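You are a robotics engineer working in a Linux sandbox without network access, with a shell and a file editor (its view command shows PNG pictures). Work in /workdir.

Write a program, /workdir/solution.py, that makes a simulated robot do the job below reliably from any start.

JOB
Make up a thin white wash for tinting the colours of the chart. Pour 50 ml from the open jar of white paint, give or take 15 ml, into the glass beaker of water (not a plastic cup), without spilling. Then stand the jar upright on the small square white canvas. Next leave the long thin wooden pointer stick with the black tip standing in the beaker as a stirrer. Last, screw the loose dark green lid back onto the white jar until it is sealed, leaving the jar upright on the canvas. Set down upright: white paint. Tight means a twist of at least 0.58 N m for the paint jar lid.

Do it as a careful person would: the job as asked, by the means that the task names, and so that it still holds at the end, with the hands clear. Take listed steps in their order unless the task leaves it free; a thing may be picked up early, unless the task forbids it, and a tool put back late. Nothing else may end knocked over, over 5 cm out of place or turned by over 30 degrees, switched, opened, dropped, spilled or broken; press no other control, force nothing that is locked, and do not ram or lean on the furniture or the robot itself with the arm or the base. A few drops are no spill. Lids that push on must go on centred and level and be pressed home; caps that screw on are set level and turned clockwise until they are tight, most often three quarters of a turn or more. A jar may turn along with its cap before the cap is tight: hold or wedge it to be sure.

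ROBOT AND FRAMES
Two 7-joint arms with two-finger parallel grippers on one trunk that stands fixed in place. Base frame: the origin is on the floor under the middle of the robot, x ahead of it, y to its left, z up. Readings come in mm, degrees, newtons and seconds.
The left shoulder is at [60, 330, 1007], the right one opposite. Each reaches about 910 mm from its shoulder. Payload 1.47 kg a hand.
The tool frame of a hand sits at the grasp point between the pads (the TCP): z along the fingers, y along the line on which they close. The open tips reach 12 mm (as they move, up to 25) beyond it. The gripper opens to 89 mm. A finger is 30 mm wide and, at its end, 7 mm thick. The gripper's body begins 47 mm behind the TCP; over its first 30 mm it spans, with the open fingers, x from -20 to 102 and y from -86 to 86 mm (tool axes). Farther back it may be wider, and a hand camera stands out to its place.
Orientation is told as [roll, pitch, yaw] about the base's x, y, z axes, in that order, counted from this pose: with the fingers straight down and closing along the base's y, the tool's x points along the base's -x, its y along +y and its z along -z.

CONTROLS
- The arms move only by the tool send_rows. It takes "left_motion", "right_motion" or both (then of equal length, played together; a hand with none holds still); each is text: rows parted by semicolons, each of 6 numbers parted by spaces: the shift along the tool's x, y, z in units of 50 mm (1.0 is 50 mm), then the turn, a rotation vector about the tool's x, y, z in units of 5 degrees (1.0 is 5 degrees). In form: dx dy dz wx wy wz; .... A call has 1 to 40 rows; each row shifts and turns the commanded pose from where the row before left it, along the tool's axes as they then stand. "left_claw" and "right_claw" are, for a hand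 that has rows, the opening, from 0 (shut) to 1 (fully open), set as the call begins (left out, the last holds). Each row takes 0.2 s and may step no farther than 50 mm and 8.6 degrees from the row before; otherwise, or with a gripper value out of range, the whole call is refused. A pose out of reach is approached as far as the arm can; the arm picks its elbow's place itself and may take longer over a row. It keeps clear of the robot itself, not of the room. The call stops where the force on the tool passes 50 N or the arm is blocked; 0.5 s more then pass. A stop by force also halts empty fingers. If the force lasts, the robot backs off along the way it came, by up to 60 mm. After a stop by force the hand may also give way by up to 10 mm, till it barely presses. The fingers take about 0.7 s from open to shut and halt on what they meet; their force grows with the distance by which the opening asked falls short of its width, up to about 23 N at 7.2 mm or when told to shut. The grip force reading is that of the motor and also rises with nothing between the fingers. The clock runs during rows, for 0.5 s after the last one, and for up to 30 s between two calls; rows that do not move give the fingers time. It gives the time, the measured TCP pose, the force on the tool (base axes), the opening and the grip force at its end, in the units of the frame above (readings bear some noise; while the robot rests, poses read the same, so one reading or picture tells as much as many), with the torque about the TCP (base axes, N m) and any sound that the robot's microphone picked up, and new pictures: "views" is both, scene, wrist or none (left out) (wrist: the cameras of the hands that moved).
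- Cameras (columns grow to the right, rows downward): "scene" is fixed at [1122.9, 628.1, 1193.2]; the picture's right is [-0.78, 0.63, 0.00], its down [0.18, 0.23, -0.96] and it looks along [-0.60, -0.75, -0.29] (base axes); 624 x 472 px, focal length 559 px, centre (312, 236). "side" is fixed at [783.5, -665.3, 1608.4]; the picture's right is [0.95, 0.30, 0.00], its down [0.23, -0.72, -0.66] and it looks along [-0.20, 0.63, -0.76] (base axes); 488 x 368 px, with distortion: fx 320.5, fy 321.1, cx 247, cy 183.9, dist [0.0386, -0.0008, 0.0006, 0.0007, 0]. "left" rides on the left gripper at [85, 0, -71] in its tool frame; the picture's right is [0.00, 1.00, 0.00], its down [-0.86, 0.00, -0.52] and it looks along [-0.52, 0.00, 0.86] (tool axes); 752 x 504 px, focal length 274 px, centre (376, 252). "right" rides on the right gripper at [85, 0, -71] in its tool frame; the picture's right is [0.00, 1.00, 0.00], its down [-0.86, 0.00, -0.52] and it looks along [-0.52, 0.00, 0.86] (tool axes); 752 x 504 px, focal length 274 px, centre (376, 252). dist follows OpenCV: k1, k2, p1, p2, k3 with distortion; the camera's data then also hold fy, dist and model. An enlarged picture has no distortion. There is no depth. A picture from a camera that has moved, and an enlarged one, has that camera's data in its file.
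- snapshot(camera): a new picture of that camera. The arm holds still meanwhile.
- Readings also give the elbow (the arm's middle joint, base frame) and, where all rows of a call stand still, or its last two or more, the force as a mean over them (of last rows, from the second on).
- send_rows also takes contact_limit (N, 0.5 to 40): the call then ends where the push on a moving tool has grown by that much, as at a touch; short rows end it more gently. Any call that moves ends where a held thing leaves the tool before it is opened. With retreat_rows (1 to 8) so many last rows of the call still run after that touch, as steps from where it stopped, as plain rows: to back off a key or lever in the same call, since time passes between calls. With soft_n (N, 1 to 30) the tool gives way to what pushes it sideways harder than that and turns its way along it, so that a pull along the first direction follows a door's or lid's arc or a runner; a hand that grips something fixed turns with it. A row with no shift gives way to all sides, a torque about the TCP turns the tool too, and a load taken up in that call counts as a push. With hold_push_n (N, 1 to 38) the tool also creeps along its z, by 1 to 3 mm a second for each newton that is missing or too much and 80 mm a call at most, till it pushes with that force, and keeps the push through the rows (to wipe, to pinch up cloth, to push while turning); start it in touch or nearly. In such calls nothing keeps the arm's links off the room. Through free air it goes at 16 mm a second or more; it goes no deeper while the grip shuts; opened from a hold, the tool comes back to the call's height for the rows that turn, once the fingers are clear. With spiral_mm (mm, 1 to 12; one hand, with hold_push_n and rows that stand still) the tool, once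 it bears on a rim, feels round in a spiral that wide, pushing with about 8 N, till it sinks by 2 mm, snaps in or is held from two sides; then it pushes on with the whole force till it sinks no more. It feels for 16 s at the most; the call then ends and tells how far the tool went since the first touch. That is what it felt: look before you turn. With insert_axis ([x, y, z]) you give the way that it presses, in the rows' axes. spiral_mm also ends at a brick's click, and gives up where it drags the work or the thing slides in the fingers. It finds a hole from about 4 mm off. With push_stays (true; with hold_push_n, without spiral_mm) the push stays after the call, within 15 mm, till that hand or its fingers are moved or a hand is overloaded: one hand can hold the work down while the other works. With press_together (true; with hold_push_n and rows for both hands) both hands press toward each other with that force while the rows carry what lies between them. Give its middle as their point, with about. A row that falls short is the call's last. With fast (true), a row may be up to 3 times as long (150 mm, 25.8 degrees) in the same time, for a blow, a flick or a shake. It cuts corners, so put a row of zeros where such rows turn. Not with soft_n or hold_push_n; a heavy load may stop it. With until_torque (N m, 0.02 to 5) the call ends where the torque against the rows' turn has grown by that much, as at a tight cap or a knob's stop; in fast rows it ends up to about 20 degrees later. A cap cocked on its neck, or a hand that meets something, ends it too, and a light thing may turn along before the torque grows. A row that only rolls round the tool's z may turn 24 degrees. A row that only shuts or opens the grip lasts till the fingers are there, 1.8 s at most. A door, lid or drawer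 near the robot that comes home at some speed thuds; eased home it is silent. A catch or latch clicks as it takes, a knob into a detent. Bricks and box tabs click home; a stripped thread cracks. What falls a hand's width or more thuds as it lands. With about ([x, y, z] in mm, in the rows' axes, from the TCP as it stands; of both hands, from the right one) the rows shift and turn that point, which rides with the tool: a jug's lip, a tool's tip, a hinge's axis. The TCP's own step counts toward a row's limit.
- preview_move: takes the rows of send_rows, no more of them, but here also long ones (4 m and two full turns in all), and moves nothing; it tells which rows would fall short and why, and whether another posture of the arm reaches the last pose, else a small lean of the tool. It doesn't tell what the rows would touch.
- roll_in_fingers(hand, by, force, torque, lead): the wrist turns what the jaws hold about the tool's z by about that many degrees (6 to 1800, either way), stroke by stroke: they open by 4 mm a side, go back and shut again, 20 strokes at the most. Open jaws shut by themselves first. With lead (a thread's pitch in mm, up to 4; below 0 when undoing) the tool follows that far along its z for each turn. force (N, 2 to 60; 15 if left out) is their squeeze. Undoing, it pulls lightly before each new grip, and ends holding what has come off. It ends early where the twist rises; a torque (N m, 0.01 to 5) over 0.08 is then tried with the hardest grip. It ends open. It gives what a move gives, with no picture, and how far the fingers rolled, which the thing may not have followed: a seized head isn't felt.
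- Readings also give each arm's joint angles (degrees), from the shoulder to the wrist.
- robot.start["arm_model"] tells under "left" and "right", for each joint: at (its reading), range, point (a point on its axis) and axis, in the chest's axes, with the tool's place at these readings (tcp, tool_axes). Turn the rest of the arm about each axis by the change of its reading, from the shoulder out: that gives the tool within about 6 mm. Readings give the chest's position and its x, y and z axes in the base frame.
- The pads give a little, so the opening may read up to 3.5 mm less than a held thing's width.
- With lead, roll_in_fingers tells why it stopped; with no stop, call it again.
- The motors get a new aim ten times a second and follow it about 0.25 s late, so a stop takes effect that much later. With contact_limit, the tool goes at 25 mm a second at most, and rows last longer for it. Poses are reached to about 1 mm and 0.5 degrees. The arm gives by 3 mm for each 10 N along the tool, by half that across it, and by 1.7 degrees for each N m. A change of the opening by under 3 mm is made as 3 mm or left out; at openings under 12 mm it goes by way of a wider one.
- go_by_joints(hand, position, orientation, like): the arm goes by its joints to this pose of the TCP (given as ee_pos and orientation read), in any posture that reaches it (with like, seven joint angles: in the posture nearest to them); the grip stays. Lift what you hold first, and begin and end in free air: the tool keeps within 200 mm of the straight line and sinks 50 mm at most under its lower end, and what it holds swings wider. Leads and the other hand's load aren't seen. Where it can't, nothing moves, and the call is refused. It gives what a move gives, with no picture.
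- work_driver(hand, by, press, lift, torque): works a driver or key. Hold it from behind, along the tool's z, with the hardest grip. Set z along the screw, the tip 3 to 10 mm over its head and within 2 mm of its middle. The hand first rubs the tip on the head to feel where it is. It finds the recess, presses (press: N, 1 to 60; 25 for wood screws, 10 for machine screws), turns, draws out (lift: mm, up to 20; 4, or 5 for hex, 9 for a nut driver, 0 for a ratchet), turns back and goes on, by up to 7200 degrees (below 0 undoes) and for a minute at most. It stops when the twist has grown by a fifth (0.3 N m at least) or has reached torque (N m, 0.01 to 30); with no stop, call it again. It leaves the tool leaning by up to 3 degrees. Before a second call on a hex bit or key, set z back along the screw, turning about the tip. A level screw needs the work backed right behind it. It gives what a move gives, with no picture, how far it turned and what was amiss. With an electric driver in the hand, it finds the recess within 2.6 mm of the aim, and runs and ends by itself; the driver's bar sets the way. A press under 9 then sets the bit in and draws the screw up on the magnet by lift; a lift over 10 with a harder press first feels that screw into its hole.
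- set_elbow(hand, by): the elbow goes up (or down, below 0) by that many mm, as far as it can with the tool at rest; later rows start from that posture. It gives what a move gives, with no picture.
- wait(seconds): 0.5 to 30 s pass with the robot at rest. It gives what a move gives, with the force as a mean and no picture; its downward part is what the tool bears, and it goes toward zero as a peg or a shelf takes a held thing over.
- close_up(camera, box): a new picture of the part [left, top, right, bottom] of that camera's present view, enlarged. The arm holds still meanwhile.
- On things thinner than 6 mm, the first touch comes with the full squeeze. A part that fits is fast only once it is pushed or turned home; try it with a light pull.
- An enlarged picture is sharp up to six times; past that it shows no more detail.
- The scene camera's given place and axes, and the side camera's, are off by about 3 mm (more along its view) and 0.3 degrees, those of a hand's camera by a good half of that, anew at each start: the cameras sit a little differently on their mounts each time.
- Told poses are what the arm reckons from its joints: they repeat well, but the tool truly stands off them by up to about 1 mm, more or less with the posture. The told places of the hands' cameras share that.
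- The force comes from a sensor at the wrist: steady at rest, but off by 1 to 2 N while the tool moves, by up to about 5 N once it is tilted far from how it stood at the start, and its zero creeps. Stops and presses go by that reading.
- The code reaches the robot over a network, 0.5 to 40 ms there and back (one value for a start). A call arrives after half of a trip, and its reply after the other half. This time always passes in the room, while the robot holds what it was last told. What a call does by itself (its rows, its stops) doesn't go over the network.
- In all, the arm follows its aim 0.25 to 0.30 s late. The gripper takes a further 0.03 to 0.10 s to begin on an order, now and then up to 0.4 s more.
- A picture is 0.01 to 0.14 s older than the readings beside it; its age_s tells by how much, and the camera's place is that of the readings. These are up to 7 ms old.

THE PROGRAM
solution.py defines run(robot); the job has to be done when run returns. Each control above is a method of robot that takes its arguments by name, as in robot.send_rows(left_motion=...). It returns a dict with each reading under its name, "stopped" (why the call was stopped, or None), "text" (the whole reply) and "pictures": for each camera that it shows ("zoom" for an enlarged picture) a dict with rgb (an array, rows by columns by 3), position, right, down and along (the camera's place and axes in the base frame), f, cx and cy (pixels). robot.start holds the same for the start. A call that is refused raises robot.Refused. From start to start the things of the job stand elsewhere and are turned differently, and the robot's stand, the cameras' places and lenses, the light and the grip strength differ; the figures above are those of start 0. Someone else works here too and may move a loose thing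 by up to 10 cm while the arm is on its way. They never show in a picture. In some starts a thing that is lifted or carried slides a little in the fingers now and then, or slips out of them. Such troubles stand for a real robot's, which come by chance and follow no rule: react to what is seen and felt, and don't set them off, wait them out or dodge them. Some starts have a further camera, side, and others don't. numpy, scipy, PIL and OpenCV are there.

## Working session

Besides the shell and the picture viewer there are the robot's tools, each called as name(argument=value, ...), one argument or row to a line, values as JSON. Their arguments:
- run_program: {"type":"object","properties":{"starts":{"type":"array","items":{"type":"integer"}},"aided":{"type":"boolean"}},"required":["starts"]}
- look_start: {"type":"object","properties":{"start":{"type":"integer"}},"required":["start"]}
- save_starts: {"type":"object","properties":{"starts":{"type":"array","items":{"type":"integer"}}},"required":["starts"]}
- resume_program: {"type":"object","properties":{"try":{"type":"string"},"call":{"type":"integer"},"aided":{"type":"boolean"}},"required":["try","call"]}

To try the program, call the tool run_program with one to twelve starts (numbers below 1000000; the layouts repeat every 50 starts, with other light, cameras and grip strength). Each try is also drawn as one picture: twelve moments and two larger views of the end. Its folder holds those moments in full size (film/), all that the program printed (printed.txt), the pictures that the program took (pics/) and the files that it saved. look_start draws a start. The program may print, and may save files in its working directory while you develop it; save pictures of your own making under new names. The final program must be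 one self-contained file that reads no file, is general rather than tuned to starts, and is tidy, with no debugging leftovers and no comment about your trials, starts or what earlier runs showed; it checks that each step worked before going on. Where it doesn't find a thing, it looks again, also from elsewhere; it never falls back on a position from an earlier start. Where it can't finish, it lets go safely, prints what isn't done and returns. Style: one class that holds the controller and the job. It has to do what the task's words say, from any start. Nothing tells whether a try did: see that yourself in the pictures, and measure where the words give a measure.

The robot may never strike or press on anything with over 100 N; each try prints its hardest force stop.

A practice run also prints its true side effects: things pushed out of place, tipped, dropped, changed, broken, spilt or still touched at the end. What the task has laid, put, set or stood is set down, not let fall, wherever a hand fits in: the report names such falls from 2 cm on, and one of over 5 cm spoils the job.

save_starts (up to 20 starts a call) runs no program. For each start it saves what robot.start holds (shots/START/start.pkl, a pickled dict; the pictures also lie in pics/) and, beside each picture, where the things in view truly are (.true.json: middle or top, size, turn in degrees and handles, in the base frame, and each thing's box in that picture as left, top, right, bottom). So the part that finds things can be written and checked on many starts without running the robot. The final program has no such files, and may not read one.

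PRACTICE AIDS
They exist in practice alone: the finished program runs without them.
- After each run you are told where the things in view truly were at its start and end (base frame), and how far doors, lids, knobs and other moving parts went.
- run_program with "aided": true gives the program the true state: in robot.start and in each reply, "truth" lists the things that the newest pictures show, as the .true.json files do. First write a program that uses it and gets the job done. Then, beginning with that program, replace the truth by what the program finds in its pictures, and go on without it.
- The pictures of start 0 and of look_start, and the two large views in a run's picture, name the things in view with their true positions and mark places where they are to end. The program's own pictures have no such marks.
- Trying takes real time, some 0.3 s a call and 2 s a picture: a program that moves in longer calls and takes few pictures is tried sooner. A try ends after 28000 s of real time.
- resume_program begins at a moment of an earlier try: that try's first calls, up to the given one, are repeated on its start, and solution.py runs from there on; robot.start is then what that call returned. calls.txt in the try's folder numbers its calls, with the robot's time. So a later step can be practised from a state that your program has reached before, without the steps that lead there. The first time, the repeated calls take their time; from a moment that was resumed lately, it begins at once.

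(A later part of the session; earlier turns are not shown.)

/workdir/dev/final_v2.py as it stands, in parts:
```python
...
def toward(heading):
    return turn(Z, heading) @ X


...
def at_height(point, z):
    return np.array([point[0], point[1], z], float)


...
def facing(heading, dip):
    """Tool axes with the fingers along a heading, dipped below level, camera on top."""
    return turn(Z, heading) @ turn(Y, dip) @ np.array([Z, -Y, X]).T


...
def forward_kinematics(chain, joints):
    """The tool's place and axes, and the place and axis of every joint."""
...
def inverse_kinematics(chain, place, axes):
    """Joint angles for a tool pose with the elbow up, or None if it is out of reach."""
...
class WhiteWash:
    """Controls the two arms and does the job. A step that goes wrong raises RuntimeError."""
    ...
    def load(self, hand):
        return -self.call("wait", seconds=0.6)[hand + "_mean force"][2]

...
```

run_program(
  starts=[30,31,32,33,34,35,36,37,38,39],
)

```text
start 30: the program ran to its end; ended at 291 s after 211 calls; force stops 0; side effects: none; picture: runs/015_start30/film.png
truly, at the start (base frame, mm): white paint jar middle [620.0, -50.0, 824.0], turned -90.0 degrees; brush water pot middle [678.0, 321.0, 809.0], turned 24.0 degrees; mini canvas middle [692.0, -285.0, 768.0], turned -150.0 degrees; pointer stick middle [556.0, 95.0, 765.0], turned 8.0 degrees; paint jar lid middle [490.0, -150.0, 771.0], turned -90.0 degrees; masking tape strip middle [436.0, 25.0, 761.0], turned -90.0 degrees; masking tape strip middle [461.0, 25.0, 761.0], turned -90.0 degrees; pencil middle [470.0, -380.0, 764.0], turned -84.0 degrees; masking tape strip middle [486.0, 25.0, 761.0], turned -90.0 degrees; eraser middle [515.0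, -370.0, 766.0], turned -102.0 degrees; masking tape strip middle [511.0, 25.0, 761.0], turned -90.0 degrees; masking tape strip middle [536.0, 25.0, 761.0], turned -90.0 degrees
truly, at the end (base frame, mm): white paint jar middle [692.0, -286.0, 839.0], turned -127.0 degrees; brush water pot middle [678.0, 321.0, 809.0], turned 24.0 degrees; mini canvas middle [692.0, -285.0, 768.0], turned -150.0 degrees; pointer stick middle [721.0, 312.0, 881.0], turned 173.0 degrees; paint jar lid middle [692.0, -286.0, 894.0], turned 31.0 degrees; pencil middle [470.0, -380.0, 764.0], turned -84.0 degrees; eraser middle [515.0, -370.0, 766.0], turned -102.0 degrees; taped chart of green mixes middle [534.0, 191.0, 761.0], turned -90.0 degrees; long tape strip middle [604.0, 80.0, 761.0], turned -90.0 degrees; masking tape strip middle [461.0, 25.0, 761.0], turned -90.0 degrees; masking tape strip middle [486.0, 25.0, 761.0], turned -90.0 degrees; masking tape strip middle [436.0, 25.0, 761.0], turned -90.0 degrees; masking tape strip middle [511.0, 25.0, 761.0], turned -90.0 degrees; masking tape strip middle [536.0, 25.0, 761.0], turned -90.0 degrees; masking tape strip middle [562.0, 25.0, 761.0], turned -90.0 degrees; taped chart of red mixes middle [708.0, 192.0, 761.0], turned -90.0 degrees
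truly, parts that move: lemon tube lid turns from 0 (shut) to 150 (open) degrees: -0 at the start, -0 to -0 on the way, -0 at the end; ochre tube lid turns from 0 (shut) to 150 (open) degrees: -0 at the start, -0 to -0 on the way, -0 at the end; magenta tube lid turns from 0 (shut) to 150 (open) degrees: 0 at the start, 0 to 0 on the way, 0 at the end; paint scale tare button slides from 0 (shut) to 2 (open) mm: -0 at the start, -0 to -0 on the way, -0 at the end; pouring medium pump slides from 0 (shut) to 13 (open) mm: -0 at the start, -0 to -0 on the way, -0 at the end
Done: about 51 ml poured, the stirrer stands, and the lid took 0.78 N m after 264 degrees.

start 31: the program ran to its end; ended at 287 s after 193 calls; force stops 0; side effects: none; picture: runs/015_start31/film.png
truly, at the start (base frame, mm): white paint jar middle [620.0, -50.0, 824.0], turned -90.0 degrees; brush water pot middle [722.0, 301.0, 809.0], turned -35.0 degrees; mini canvas middle [619.0, -330.0, 768.0], turned 158.0 degrees; pointer stick middle [556.0, 95.0, 765.0], turned 8.0 degrees; masking tape strip middle [436.0, 25.0, 761.0], turned -90.0 degrees; masking tape strip middle [461.0, 25.0, 761.0], turned -90.0 degrees; taped chart of green mixes middle [534.0, 191.0, 761.0], turned -90.0 degrees; masking tape strip middle [486.0, 25.0, 761.0], turned -90.0 degrees; masking tape strip middle [511.0, 25.0, 761.0], turned -90.0 degrees; paint jar lid middle [490.0, -150.0, 771.0], turned -90.0 degrees; masking tape strip middle [536.0, 25.0, 761.0], turned -90.0 degrees; masking tape strip middle [562.0, 25.0, 761.0], turned -90.0 degrees; long tape strip middle [604.0, 80.0, 761.0], turned -90.0 degrees; masking tape strip middle [587.0, 25.0, 761.0], turned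 -90.0 degrees; long tape strip middle [604.0, 31.0, 761.0], turned -90.0 degrees; masking tape strip middle [612.0, 25.0, 761.0], turned -90.0 degrees
truly, at the end (base frame, mm): white paint jar middle [620.0, -328.0, 839.0], turned -135.0 degrees; brush water pot middle [722.0, 301.0, 809.0], turned -35.0 degrees; mini canvas middle [619.0, -330.0, 768.0], turned 158.0 degrees; pointer stick middle [766.0, 296.0, 880.0], turned 174.0 degrees; paint jar lid middle [620.0, -328.0, 894.0], turned 48.0 degrees; pencil middle [470.0, -380.0, 764.0], turned -84.0 degrees; eraser middle [515.0, -370.0, 766.0], turned -102.0 degrees; taped chart of green mixes middle [534.0, 191.0, 761.0], turned -90.0 degrees; long tape strip middle [604.0, 80.0, 761.0], turned -90.0 degrees; masking tape strip middle [461.0, 25.0, 761.0], turned -90.0 degrees; masking tape strip middle [486.0, 25.0, 761.0], turned -90.0 degrees; masking tape strip middle [436.0, 25.0, 761.0], turned -90.0 degrees; masking tape strip middle [511.0, 25.0, 761.0], turned -90.0 degrees; masking tape strip middle [536.0, 25.0, 761.0], turned -90.0 degrees; masking tape strip middle [562.0, 25.0, 761.0], turned -90.0 degrees; taped chart of red mixes middle [708.0, 192.0, 761.0], turned -90.0 degrees
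truly, parts that move: lemon tube lid turns from 0 (shut) to 150 (open) degrees: -0 at the start, -0 to -0 on the way, -0 at the end; ochre tube lid turns from 0 (shut) to 150 (open) degrees: -0 at the start, -0 to -0 on the way, -0 at the end; magenta tube lid turns from 0 (shut) to 150 (open) degrees: 0 at the start, 0 to 0 on the way, 0 at the end; paint scale tare button slides from 0 (shut) to 2 (open) mm: -0 at the start, -0 to -0 on the way, -0 at the end
Done: about 45 ml poured, the stirrer stands, and the lid took 0.82 N m after 260 degrees.

start 32: the program ran to its end; ended at 310 s after 214 calls; force stops 0; side effects: none; picture: runs/015_start32/film.png
truly, at the start (base frame, mm): white paint jar middle [620.0, -50.0, 824.0], turned -90.0 degrees; brush water pot middle [680.0, 405.0, 809.0], turned 31.0 degrees; mini canvas middle [735.0, -304.0, 768.0], turned -146.0 degrees; pointer stick middle [556.0, 95.0, 765.0], turned 8.0 degrees; paint jar lid middle [490.0, -150.0, 771.0], turned -90.0 degrees; masking tape strip middle [436.0, 25.0, 761.0], turned -90.0 degrees; taped chart of green mixes middle [534.0, 191.0, 761.0], turned -90.0 degrees; masking tape strip middle [461.0, 25.0, 761.0], turned -90.0 degrees; masking tape strip middle [486.0, 25.0, 761.0], turned -90.0 degrees
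truly, at the end (base frame, mm): white paint jar middle [733.0, -301.0, 839.0], turned -125.0 degrees; brush water pot middle [680.0, 405.0, 809.0], turned 31.0 degrees; mini canvas middle [735.0, -304.0, 768.0], turned -146.0 degrees; pointer stick middle [724.0, 402.0, 881.0], turned 177.0 degrees; pencil middle [470.0, -380.0, 764.0], turned -84.0 degrees; eraser middle [515.0, -370.0, 766.0], turned -102.0 degrees; taped chart of green mixes middle [534.0, 191.0, 761.0], turned -90.0 degrees; paint jar lid middle [733.0, -301.0, 894.0], turned 32.0 degrees; long tape strip middle [604.0, 80.0, 761.0], turned -90.0 degrees; masking tape strip middle [461.0, 25.0, 761.0], turned -90.0 degrees; masking tape strip middle [486.0, 25.0, 761.0], turned -90.0 degrees; masking tape strip middle [436.0, 25.0, 761.0], turned -90.0 degrees; masking tape strip middle [511.0, 25.0, 761.0], turned -90.0 degrees; masking tape strip middle [536.0, 25.0, 761.0], turned -90.0 degrees; masking tape strip middle [562.0, 25.0, 761.0], turned -90.0 degrees; taped chart of red mixes middle [708.0, 192.0, 761.0], turned -90.0 degrees
truly, parts that move: lemon tube lid turns from 0 (shut) to 150 (open) degrees: -0 at the start, -0 to -0 on the way, -0 at the end; ochre tube lid turns from 0 (shut) to 150 (open) degrees: -0 at the start, -0 to -0 on the way, -0 at the end; paint scale tare button slides from 0 (shut) to 2 (open) mm: -0 at the start, -0 to -0 on the way, -0 at the end; pouring medium pump slides from 0 (shut) to 13 (open) mm: -0 at the start, -0 to -0 on the way, -0 at the end; black tube lid turns from 0 (shut) to 150 (open) degrees: -0 at the start, -0 to -0 on the way, -0 at the end; magenta tube lid turns from 0 (shut) to 150 (open) degrees: 0 at the start, 0 to 0 on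 the way, 0 at the end
Done: about 47 ml poured, the stirrer stands, and the lid took 0.82 N m after 262 degrees.

start 33: the program ran to its end; ended at 246 s after 172 calls; force stops 0; side effects: none; picture: runs/015_start33/film.png
truly, at the start (base frame, mm): white paint jar middle [670.0, -50.0, 824.0], turned -90.0 degrees; brush water pot middle [729.0, 205.0, 809.0], turned 92.0 degrees; mini canvas middle [674.0, -266.0, 768.0], turned -60.0 degrees; pointer stick middle [606.0, 94.0, 765.0], turned 8.0 degrees; paint jar lid middle [540.0, -150.0, 771.0], turned -90.0 degrees
truly, at the end (base frame, mm): white paint jar middle [676.0, -269.0, 839.0], turned -130.0 degrees; brush water pot middle [729.0, 205.0, 809.0], turned 92.0 degrees; mini canvas middle [674.0, -266.0, 768.0], turned -60.0 degrees; pointer stick middle [772.0, 209.0, 880.0], turned -177.0 degrees; paint jar lid middle [676.0, -269.0, 894.0], turned 39.0 degrees; pencil middle [520.0, -380.0, 764.0], turned -84.0 degrees; eraser middle [565.0, -370.0, 766.0], turned -102.0 degrees; taped chart of green mixes middle [584.0, 191.0, 761.0], turned -90.0 degrees; masking tape strip middle [486.0, 25.0, 761.0], turned -90.0 degrees; masking tape strip middle [511.0, 25.0, 761.0], turned -90.0 degrees; masking tape strip middle [536.0, 25.0, 761.0], turned -90.0 degrees; masking tape strip middle [561.0, 25.0, 761.0], turned -90.0 degrees; long tape strip middle [654.0, 80.0, 761.0], turned -90.0 degrees; masking tape strip middle [586.0, 25.0, 761.0], turned -90.0 degrees; masking tape strip middle [612.0, 25.0, 761.0], turned -90.0 degrees; masking tape strip middle [637.0, 25.0, 761.0], turned -90.0 degrees
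truly, parts that move: ochre tube lid turns from 0 (shut) to 150 (open) degrees: -0 at the start, -0 to -0 on the way, -0 at the end; magenta tube lid turns from 0 (shut) to 150 (open) degrees: 0 at the start, 0 to 0 on the way, 0 at the end; lemon tube lid turns from 0 (shut) to 150 (open) degrees: -0 at the start, -0 to -0 on the way, -0 at the end; paint scale tare button slides from 0 (shut) to 2 (open) mm: -0 at the start, -0 to -0 on the way, -0 at the end
Done: about 49 ml poured, the stirrer stands, and the lid took 0.83 N m after 264 degrees.

start 34: the program ran to its end; ended at 286 s after 194 calls; force stops 0; side effects: none; picture: runs/015_start34/film.png
truly, at the start (base frame, mm): white paint jar middle [670.0, -50.0, 824.0], turned -90.0 degrees; brush water pot middle [731.0, 267.0, 809.0], turned 70.0 degrees; mini canvas middle [680.0, -359.0, 768.0], turned 175.0 degrees; pointer stick middle [606.0, 94.0, 765.0], turned 8.0 degrees; paint jar lid middle [540.0, -150.0, 771.0], turned -90.0 degrees; masking tape strip middle [486.0, 25.0, 761.0], turned -90.0 degrees; masking tape strip middle [511.0, 25.0, 761.0], turned -90.0 degrees; masking tape strip middle [536.0, 25.0, 761.0], turned -90.0 degrees; masking tape strip middle [561.0, 25.0, 761.0], turned -90.0 degrees; masking tape strip middle [586.0, 25.0, 761.0], turned -90.0 degrees; masking tape strip middle [612.0, 25.0, 761.0], turned -90.0 degrees; pencil middle [520.0, -380.0, 764.0], turned -84.0 degrees; long tape strip middle [653.0, -19.0, 761.0], turned -90.0 degrees; masking tape strip middle [637.0, 25.0, 761.0], turned -90.0 degrees
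truly, at the end (base frame, mm): white paint jar middle [675.0, -356.0, 839.0], turned -132.0 degrees; brush water pot middle [731.0, 267.0, 809.0], turned 70.0 degrees; mini canvas middle [680.0, -359.0, 768.0], turned 175.0 degrees; pointer stick middle [775.0, 273.0, 881.0], turned -178.0 degrees; paint jar lid middle [675.0, -356.0, 894.0], turned 51.0 degrees; pencil middle [520.0, -380.0, 764.0], turned -84.0 degrees; eraser middle [565.0, -370.0, 766.0], turned -102.0 degrees; taped chart of green mixes middle [584.0, 191.0, 761.0], turned -90.0 degrees; masking tape strip middle [486.0, 25.0, 761.0], turned -90.0 degrees; masking tape strip middle [511.0, 25.0, 761.0], turned -90.0 degrees; masking tape strip middle [536.0, 25.0, 761.0], turned -90.0 degrees; masking tape strip middle [561.0, 25.0, 761.0], turned -90.0 degrees; long tape strip middle [654.0, 80.0, 761.0], turned -90.0 degrees; masking tape strip middle [586.0, 25.0, 761.0], turned -90.0 degrees; masking tape strip middle [612.0, 25.0, 761.0], turned -90.0 degrees; masking tape strip middle [637.0, 25.0, 761.0], turned -90.0 degrees
truly, parts that move: lemon tube lid turns from 0 (shut) to 150 (open) degrees: -0 at the start, -0 to -0 on the way, -0 at the end; ochre tube lid turns from 0 (shut) to 150 (open) degrees: -0 at the start, -0 to -0 on the way, -0 at the end; magenta tube lid turns from 0 (shut) to 150 (open) degrees: 0 at the start, 0 to 0 on the way, 0 at the end; paint scale tare button slides from 0 (shut) to 2 (open) mm: -0 at the start, -0 to -0 on the way, -0 at the end; pouring medium pump slides from 0 (shut) to 13 (open) mm: -0 at the start, -0 to -0 on the way, -0 at the end
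Done: about 54 ml poured, the stirrer stands, and the lid took 0.89 N m after 262 degrees.

start 35: the program ran to its end; ended at 281 s after 194 calls; force stops 0; side effects: none; picture: runs/015_start35/film.png
truly, at the start (base frame, mm): white paint jar middle [670.0, 0.0, 824.0], turned -90.0 degrees; brush water pot middle [728.0, 299.0, 809.0], turned 173.0 degrees; mini canvas middle [682.0, -345.0, 768.0], turned 39.0 degrees; pointer stick middle [606.0, 144.0, 765.0], turned 8.0 degrees; paint jar lid middle [540.0, -100.0, 771.0], turned -90.0 degrees; pencil middle [520.0, -330.0, 764.0], turned -84.0 degrees; eraser middle [565.0, -320.0, 766.0], turned -102.0 degrees; masking tape strip middle [486.0, 75.0, 761.0], turned -90.0 degrees; masking tape strip middle [511.0, 75.0, 761.0], turned -90.0 degrees; masking tape strip middle [536.0, 75.0, 761.0], turned -90.0 degrees
truly, at the end (base frame, mm): white paint jar middle [678.0, -346.0, 839.0], turned -130.0 degrees; brush water pot middle [728.0, 299.0, 809.0], turned 173.0 degrees; mini canvas middle [682.0, -345.0, 768.0], turned 39.0 degrees; pointer stick middle [772.0, 294.0, 879.0], turned 176.0 degrees; paint jar lid middle [678.0, -346.0, 894.0], turned 58.0 degrees; pencil middle [520.0, -330.0, 764.0], turned -84.0 degrees; eraser middle [565.0, -320.0, 766.0], turned -102.0 degrees; taped chart of green mixes middle [584.0, 241.0, 761.0], turned -90.0 degrees; masking tape strip middle [486.0, 75.0, 761.0], turned -90.0 degrees; masking tape strip middle [511.0, 75.0, 761.0], turned -90.0 degrees; masking tape strip middle [536.0, 75.0, 761.0], turned -90.0 degrees; masking tape strip middle [561.0, 75.0, 761.0], turned -90.0 degrees; masking tape strip middle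 [586.0, 75.0, 761.0], turned -90.0 degrees; long tape strip middle [654.0, 130.0, 761.0], turned -90.0 degrees; masking tape strip middle [612.0, 75.0, 761.0], turned -90.0 degrees; masking tape strip middle [637.0, 75.0, 761.0], turned -90.0 degrees
truly, parts that move: ochre tube lid turns from 0 (shut) to 150 (open) degrees: -0 at the start, -0 to -0 on the way, -0 at the end; lemon tube lid turns from 0 (shut) to 150 (open) degrees: -0 at the start, -0 to -0 on the way, -0 at the end; magenta tube lid turns from 0 (shut) to 150 (open) degrees: 0 at the start, 0 to 0 on the way, 0 at the end; paint scale tare button slides from 0 (shut) to 2 (open) mm: -0 at the start, -0 to -0 on the way, -0 at the end
Done: about 45 ml poured, the stirrer stands, and the lid took 0.78 N m after 259 degrees.

start 36: the program ran to its end; ended at 100 s after 99 calls; force stops 0; side effects: none; picture: runs/015_start36/film.png
truly, at the start (base frame, mm): white paint jar middle [720.0, -50.0, 824.0], turned -90.0 degrees; brush water pot middle [849.0, 326.0, 809.0], turned 80.0 degrees; mini canvas middle [814.0, -325.0, 768.0], turned -8.0 degrees; pointer stick middle [656.0, 94.0, 765.0], turned 8.0 degrees; masking tape strip middle [536.0, 25.0, 761.0], turned -90.0 degrees; masking tape strip middle [561.0, 25.0, 761.0], turned -90.0 degrees; masking tape strip middle [586.0, 25.0, 761.0], turned -90.0 degrees
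truly, at the end (base frame, mm): white paint jar middle [719.0, -51.0, 824.0], turned -91.0 degrees; brush water pot middle [849.0, 326.0, 809.0], turned 80.0 degrees; mini canvas middle [814.0, -325.0, 768.0], turned -8.0 degrees; pointer stick middle [656.0, 94.0, 765.0], turned 8.0 degrees; pencil middle [570.0, -380.0, 764.0], turned -84.0 degrees; eraser middle [615.0, -370.0, 766.0], turned -102.0 degrees; taped chart of green mixes middle [634.0, 191.0, 761.0], turned -90.0 degrees; paint jar lid middle [590.0, -150.0, 771.0], turned -90.0 degrees; masking tape strip middle [536.0, 25.0, 761.0], turned -90.0 degrees; masking tape strip middle [561.0, 25.0, 761.0], turned -90.0 degrees; masking tape strip middle [586.0, 25.0, 761.0], turned -90.0 degrees; masking tape strip middle [611.0, 25.0, 761.0], turned -90.0 degrees; masking tape strip middle [636.0, 25.0, 761.0], turned -90.0 degrees; long tape strip middle [704.0, 80.0, 761.0], turned -90.0 degrees; masking tape strip middle [662.0, 25.0, 761.0], turned -90.0 degrees; masking tape strip middle [687.0, 25.0, 761.0], turned -90.0 degrees
truly, parts that move: lemon tube lid turns from 0 (shut) to 150 (open) degrees: -0 at the start, -0 to -0 on the way, -0 at the end; ochre tube lid turns from 0 (shut) to 150 (open) degrees: -0 at the start, -0 to -0 on the way, -0 at the end; magenta tube lid turns from 0 (shut) to 150 (open) degrees: 0 at the start, 0 to 0 on the way, 0 at the end
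stand_jar: it found no way there; nothing moved
stand_jar: it found no way there; nothing moved
stand_jar: it found no way there; nothing moved
stand_jar: it found no way there; nothing moved
stand_jar: it found no way there; nothing moved
Not done: stand the jar on the canvas; stand the stick in the beaker; screw the lid on

start 37: the program ran to its end; ended at 307 s after 212 calls; force stops 0; side effects: none; picture: runs/015_start37/film.png
truly, at the start (base frame, mm): white paint jar middle [620.0, -100.0, 824.0], turned -90.0 degrees; brush water pot middle [705.0, 179.0, 809.0], turned -16.0 degrees; mini canvas middle [728.0, -339.0, 768.0], turned 74.0 degrees; pointer stick middle [556.0, 45.0, 765.0], turned 8.0 degrees; paint jar lid middle [490.0, -200.0, 771.0], turned -90.0 degrees; masking tape strip middle [436.0, -25.0, 761.0], turned -90.0 degrees; masking tape strip middle [461.0, -25.0, 761.0], turned -90.0 degrees; masking tape strip middle [486.0, -25.0, 761.0], turned -90.0 degrees
truly, at the end (base frame, mm): white paint jar middle [703.0, -318.0, 839.0], turned -124.0 degrees; brush water pot middle [705.0, 179.0, 809.0], turned -16.0 degrees; mini canvas middle [704.0, -315.0, 768.0], turned 73.0 degrees; pointer stick middle [749.0, 171.0, 880.0], turned 168.0 degrees; paint jar lid middle [703.0, -318.0, 894.0], turned 26.0 degrees; pencil middle [470.0, -430.0, 764.0], turned -84.0 degrees; eraser middle [515.0, -420.0, 766.0], turned -102.0 degrees; taped chart of green mixes middle [534.0, 141.0, 761.0], turned -90.0 degrees; long tape strip middle [604.0, 30.0, 761.0], turned -90.0 degrees; taped chart of red mixes middle [708.0, 142.0, 761.0], turned -90.0 degrees; masking tape strip middle [461.0, -25.0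, 761.0], turned -90.0 degrees; masking tape strip middle [486.0, -25.0, 761.0], turned -90.0 degrees; masking tape strip middle [436.0, -25.0, 761.0], turned -90.0 degrees; masking tape strip middle [511.0, -25.0, 761.0], turned -90.0 degrees; masking tape strip middle [536.0, -25.0, 761.0], turned -90.0 degrees; masking tape strip middle [562.0, -25.0, 761.0], turned -90.0 degrees
truly, parts that move: ochre tube lid turns from 0 (shut) to 150 (open) degrees: -0 at the start, -0 to -0 on the way, -0 at the end; lemon tube lid turns from 0 (shut) to 150 (open) degrees: -0 at the start, -0 to -0 on the way, -0 at the end; magenta tube lid turns from 0 (shut) to 150 (open) degrees: 0 at the start, 0 to 0 on the way, 0 at the end; paint scale tare button slides from 0 (shut) to 2 (open) mm: -0 at the start, -0 to -0 on the way, -0 at the end; pouring medium pump slides from 0 (shut) to 13 (open) mm: -0 at the start, -0 to -0 on the way, -0 at the end
Done: about 53 ml poured, the stirrer stands, and the lid took 0.79 N m after 261 degrees.

start 38: the program ran to its end; ended at 111 s after 108 calls; force stops 0; side effects: none; picture: runs/015_start38/film.png
truly, at the start (base frame, mm): white paint jar middle [670.0, 0.0, 824.0], turned -90.0 degrees; brush water pot middle [774.0, 440.0, 809.0], turned 21.0 degrees; mini canvas middle [784.0, -242.0, 768.0], turned -51.0 degrees; pointer stick middle [606.0, 144.0, 765.0], turned 8.0 degrees; masking tape strip middle [486.0, 75.0, 761.0], turned -90.0 degrees; paint jar lid middle [540.0, -100.0, 771.0], turned -90.0 degrees; masking tape strip middle [511.0, 75.0, 761.0], turned -90.0 degrees; masking tape strip middle [536.0, 75.0, 761.0], turned -90.0 degrees; masking tape strip middle [561.0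, 75.0, 761.0], turned -90.0 degrees; taped chart of green mixes middle [584.0, 241.0, 761.0], turned -90.0 degrees; masking tape strip middle [586.0, 75.0, 761.0], turned -90.0 degrees; masking tape strip middle [612.0, 75.0, 761.0], turned -90.0 degrees; pencil middle [520.0, -330.0, 764.0], turned -84.0 degrees
truly, at the end (base frame, mm): white paint jar middle [669.0, 0.0, 824.0], turned -90.0 degrees; brush water pot middle [774.0, 440.0, 809.0], turned 21.0 degrees; mini canvas middle [784.0, -242.0, 768.0], turned -51.0 degrees; pointer stick middle [606.0, 144.0, 765.0], turned 8.0 degrees; pencil middle [520.0, -330.0, 764.0], turned -84.0 degrees; eraser middle [565.0, -320.0, 766.0], turned -102.0 degrees; taped chart of green mixes middle [584.0, 241.0, 761.0], turned -90.0 degrees; masking tape strip middle [486.0, 75.0, 761.0], turned -90.0 degrees; masking tape strip middle [511.0, 75.0, 761.0], turned -90.0 degrees; masking tape strip middle [536.0, 75.0, 761.0], turned -90.0 degrees; masking tape strip middle [561.0, 75.0, 761.0], turned -90.0 degrees; masking tape strip middle [586.0, 75.0, 761.0], turned -90.0 degrees; long tape strip middle [654.0, 130.0, 761.0], turned -90.0 degrees; masking tape strip middle [612.0, 75.0, 761.0], turned -90.0 degrees; paint jar lid middle [540.0, -100.0, 771.0], turned -90.0 degrees; masking tape strip middle [637.0, 75.0, 761.0], turned -90.0 degrees
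truly, parts that move: lemon tube lid turns from 0 (shut) to 150 (open) degrees: -0 at the start, -0 to -0 on the way, -0 at the end; ochre tube lid turns from 0 (shut) to 150 (open) degrees: -0 at the start, -0 to -0 on the way, -0 at the end; magenta tube lid turns from 0 (shut) to 150 (open) degrees: 0 at the start, 0 to 0 on the way, 0 at the end
stand_jar: it found no way there; nothing moved
stand_jar: it found no way there; nothing moved
stand_jar: it found no way there; nothing moved
stand_jar: it found no way there; nothing moved
stand_jar: it found no way there; nothing moved
Not done: stand the jar on the canvas; stand the stick in the beaker; screw the lid on

start 39: the program ran to its end; ended at 287 s after 202 calls; force stops 0; side effects: none; picture: runs/015_start39/film.png
truly, at the start (base frame, mm): white paint jar middle [620.0, -50.0, 824.0], turned -90.0 degrees; brush water pot middle [703.0, 266.0, 809.0], turned -4.0 degrees; mini canvas middle [661.0, -354.0, 768.0], turned -147.0 degrees; pointer stick middle [556.0, 95.0, 765.0], turned 8.0 degrees; paint jar lid middle [490.0, -150.0, 771.0], turned -90.0 degrees; masking tape strip middle [436.0, 25.0, 761.0], turned -90.0 degrees; masking tape strip middle [461.0, 25.0, 761.0], turned -90.0 degrees; taped chart of green mixes middle [534.0, 191.0, 761.0], turned -90.0 degrees; masking tape strip middle [486.0, 25.0, 761.0], turned -90.0 degrees; masking tape strip middle [511.0, 25.0, 761.0], turned -90.0 degrees; masking tape strip middle [536.0, 25.0, 761.0], turned -90.0 degrees
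truly, at the end (base frame, mm): white paint jar middle [661.0, -356.0, 839.0], turned -135.0 degrees; brush water pot middle [703.0, 266.0, 809.0], turned -4.0 degrees; mini canvas middle [661.0, -354.0, 768.0], turned -147.0 degrees; pointer stick middle [748.0, 262.0, 880.0], turned 175.0 degrees; paint jar lid middle [661.0, -356.0, 894.0], turned 45.0 degrees; pencil middle [470.0, -380.0, 764.0], turned -84.0 degrees; eraser middle [515.0, -370.0, 766.0], turned -102.0 degrees; taped chart of green mixes middle [534.0, 191.0, 761.0], turned -90.0 degrees; long tape strip middle [604.0, 80.0, 761.0], turned -90.0 degrees; masking tape strip middle [461.0, 25.0, 761.0], turned -90.0 degrees; masking tape strip middle [486.0, 25.0, 761.0], turned -90.0 degrees; masking tape strip middle [436.0, 25.0, 761.0], turned -90.0 degrees; masking tape strip middle [511.0, 25.0, 761.0], turned -90.0 degrees; masking tape strip middle [536.0, 25.0, 761.0], turned -90.0 degrees; masking tape strip middle [562.0, 25.0, 761.0], turned -90.0 degrees; taped chart of red mixes middle [708.0, 192.0, 761.0], turned -90.0 degrees
truly, parts that move: lemon tube lid turns from 0 (shut) to 150 (open) degrees: -0 at the start, -0 to -0 on the way, -0 at the end; ochre tube lid turns from 0 (shut) to 150 (open) degrees: -0 at the start, -0 to -0 on the way, -0 at the end; magenta tube lid turns from 0 (shut) to 150 (open) degrees: 0 at the start, 0 to 0 on the way, 0 at the end; paint scale tare button slides from 0 (shut) to 2 (open) mm: -0 at the start, -0 to -0 on the way, -0 at the end; pouring medium pump slides from 0 (shut) to 13 (open) mm: -0 at the start, -0 to -0 on the way, -0 at the end
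Done: about 57 ml poured, the stirrer stands, and the lid took 0.84 N m after 261 degrees.
```

View /workdir/runs/015_start36/film.png

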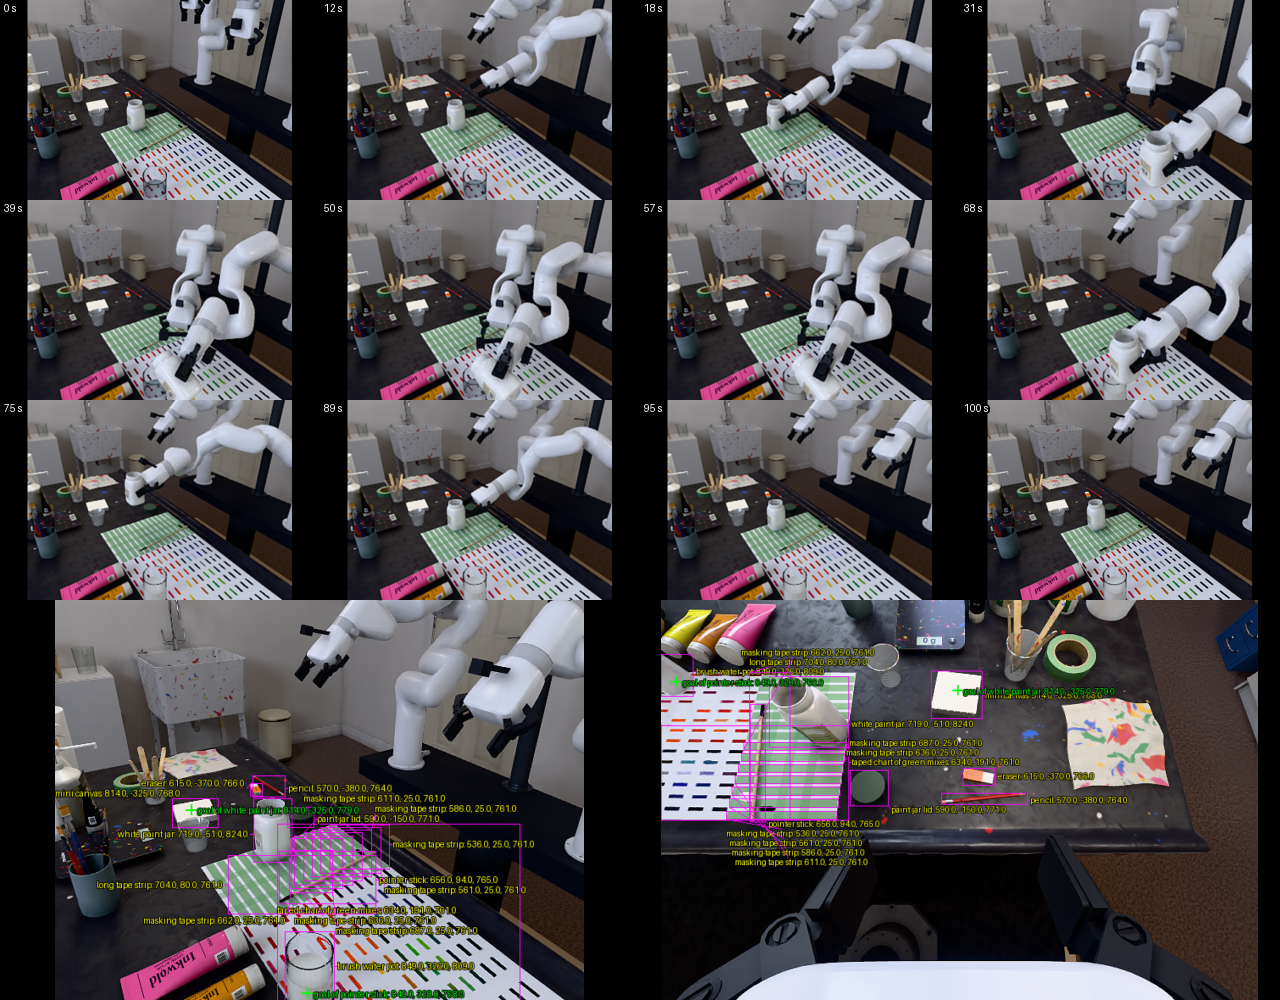

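```bash
cd /workdir; sed -n 55,82p runs/015_start36/calls.txt | tr '\n' ';'; echo; cat > dev/reach4.py <<'E'
import sys,pickle,time; sys.path[:0]=['.','dev']
from final_v2 import *
np.set_printoptions(precision=0,suppress=True,linewidth=200)
class R: start=pickle.load(open('shots/0/start.pkl','rb'))
w=WhiteWash(R)
def maxr(hand,z,dip,off=0,arm=0):
    best=None
    for r in range(560,1000,4):
        j=inverse_kinematics(w.chain[hand],at_height(w.shoulder[hand]+r*toward(arm),z),facing(arm+off,dip))
        if j is not None: best=(r,j)
    return best
if __name__=='__main__':
  for z in (790,800,850,907,930,950):
    print(z,[(dip,maxr('right',z,dip)[0]) for dip in (90,80,70,60,50,45,30,0)])
  print(maxr('right',907,90),maxr('right',907,60))
  ch=w.chain['right']
  for e in (0,10,15,20,26,35): 
    p=forward_kinematics(ch,np.array([0,60,0,e,0,0,0.]))[2]; print(e,np.linalg.norm(p[4]-p[0]).round(1))
E
python3 dev/reach4.py
```

```text
55 53.0 s send_rows;56 53.0 s close_up;57 53.3 s snapshot;58 54.5 s send_rows;59 54.5 s close_up;60 56.5 s send_rows;61 56.5 s snapshot;62 61.2 s send_rows;63 61.2 s close_up;64 62.1 s send_rows;65 63.4 s send_rows;66 65.1 s send_rows;67 67.6 s go_by_joints;68 67.6 s close_up;69 67.7 s close_up;70 68.5 s send_rows;71 70.2 s send_rows;72 75.0 s send_rows;73 83.5 s send_rows;74 86.9 s send_rows;75 87.8 s send_rows;76 89.2 s send_rows;77 90.9 s send_rows;78 93.6 s go_by_joints;79 93.6 s close_up;80 93.7 s close_up;81 94.5 s send_rows;82 95.2 s send_rows;
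790 [(90, 724), (80, 764), (70, 804), (60, 836), (50, 860), (45, 868), (30, 880), (0, 824)]
800 [(90, 720), (80, 764), (70, 804), (60, 836), (50, 860), (45, 868), (30, 880), (0, 828)]
850 [(90, 716), (80, 760), (70, 800), (60, 836), (50, 864), (45, 872), (30, 892), (0, 852)]
907 [(90, 704), (80, 752), (70, 792), (60, 832), (50, 864), (45, 876), (30, 896), (0, 868)]
930 [(90, 700), (80, 748), (70, 788), (60, 828), (50, 860), (45, 872), (30, 900), (0, 876)]
950 [(90, 696), (80, 740), (70, 784), (60, 824), (50, 860), (45, 872), (30, 900), (0, 880)]
(704, array([ 0., 60.,  0., 36., -0., 85.,  0.])) (832, array([ 0., 69.,  0., 31., -0., 50.,  0.]))
0 635.9
10 644.7
15 647.3
20 648.6
26 648.6
35 645.2
```

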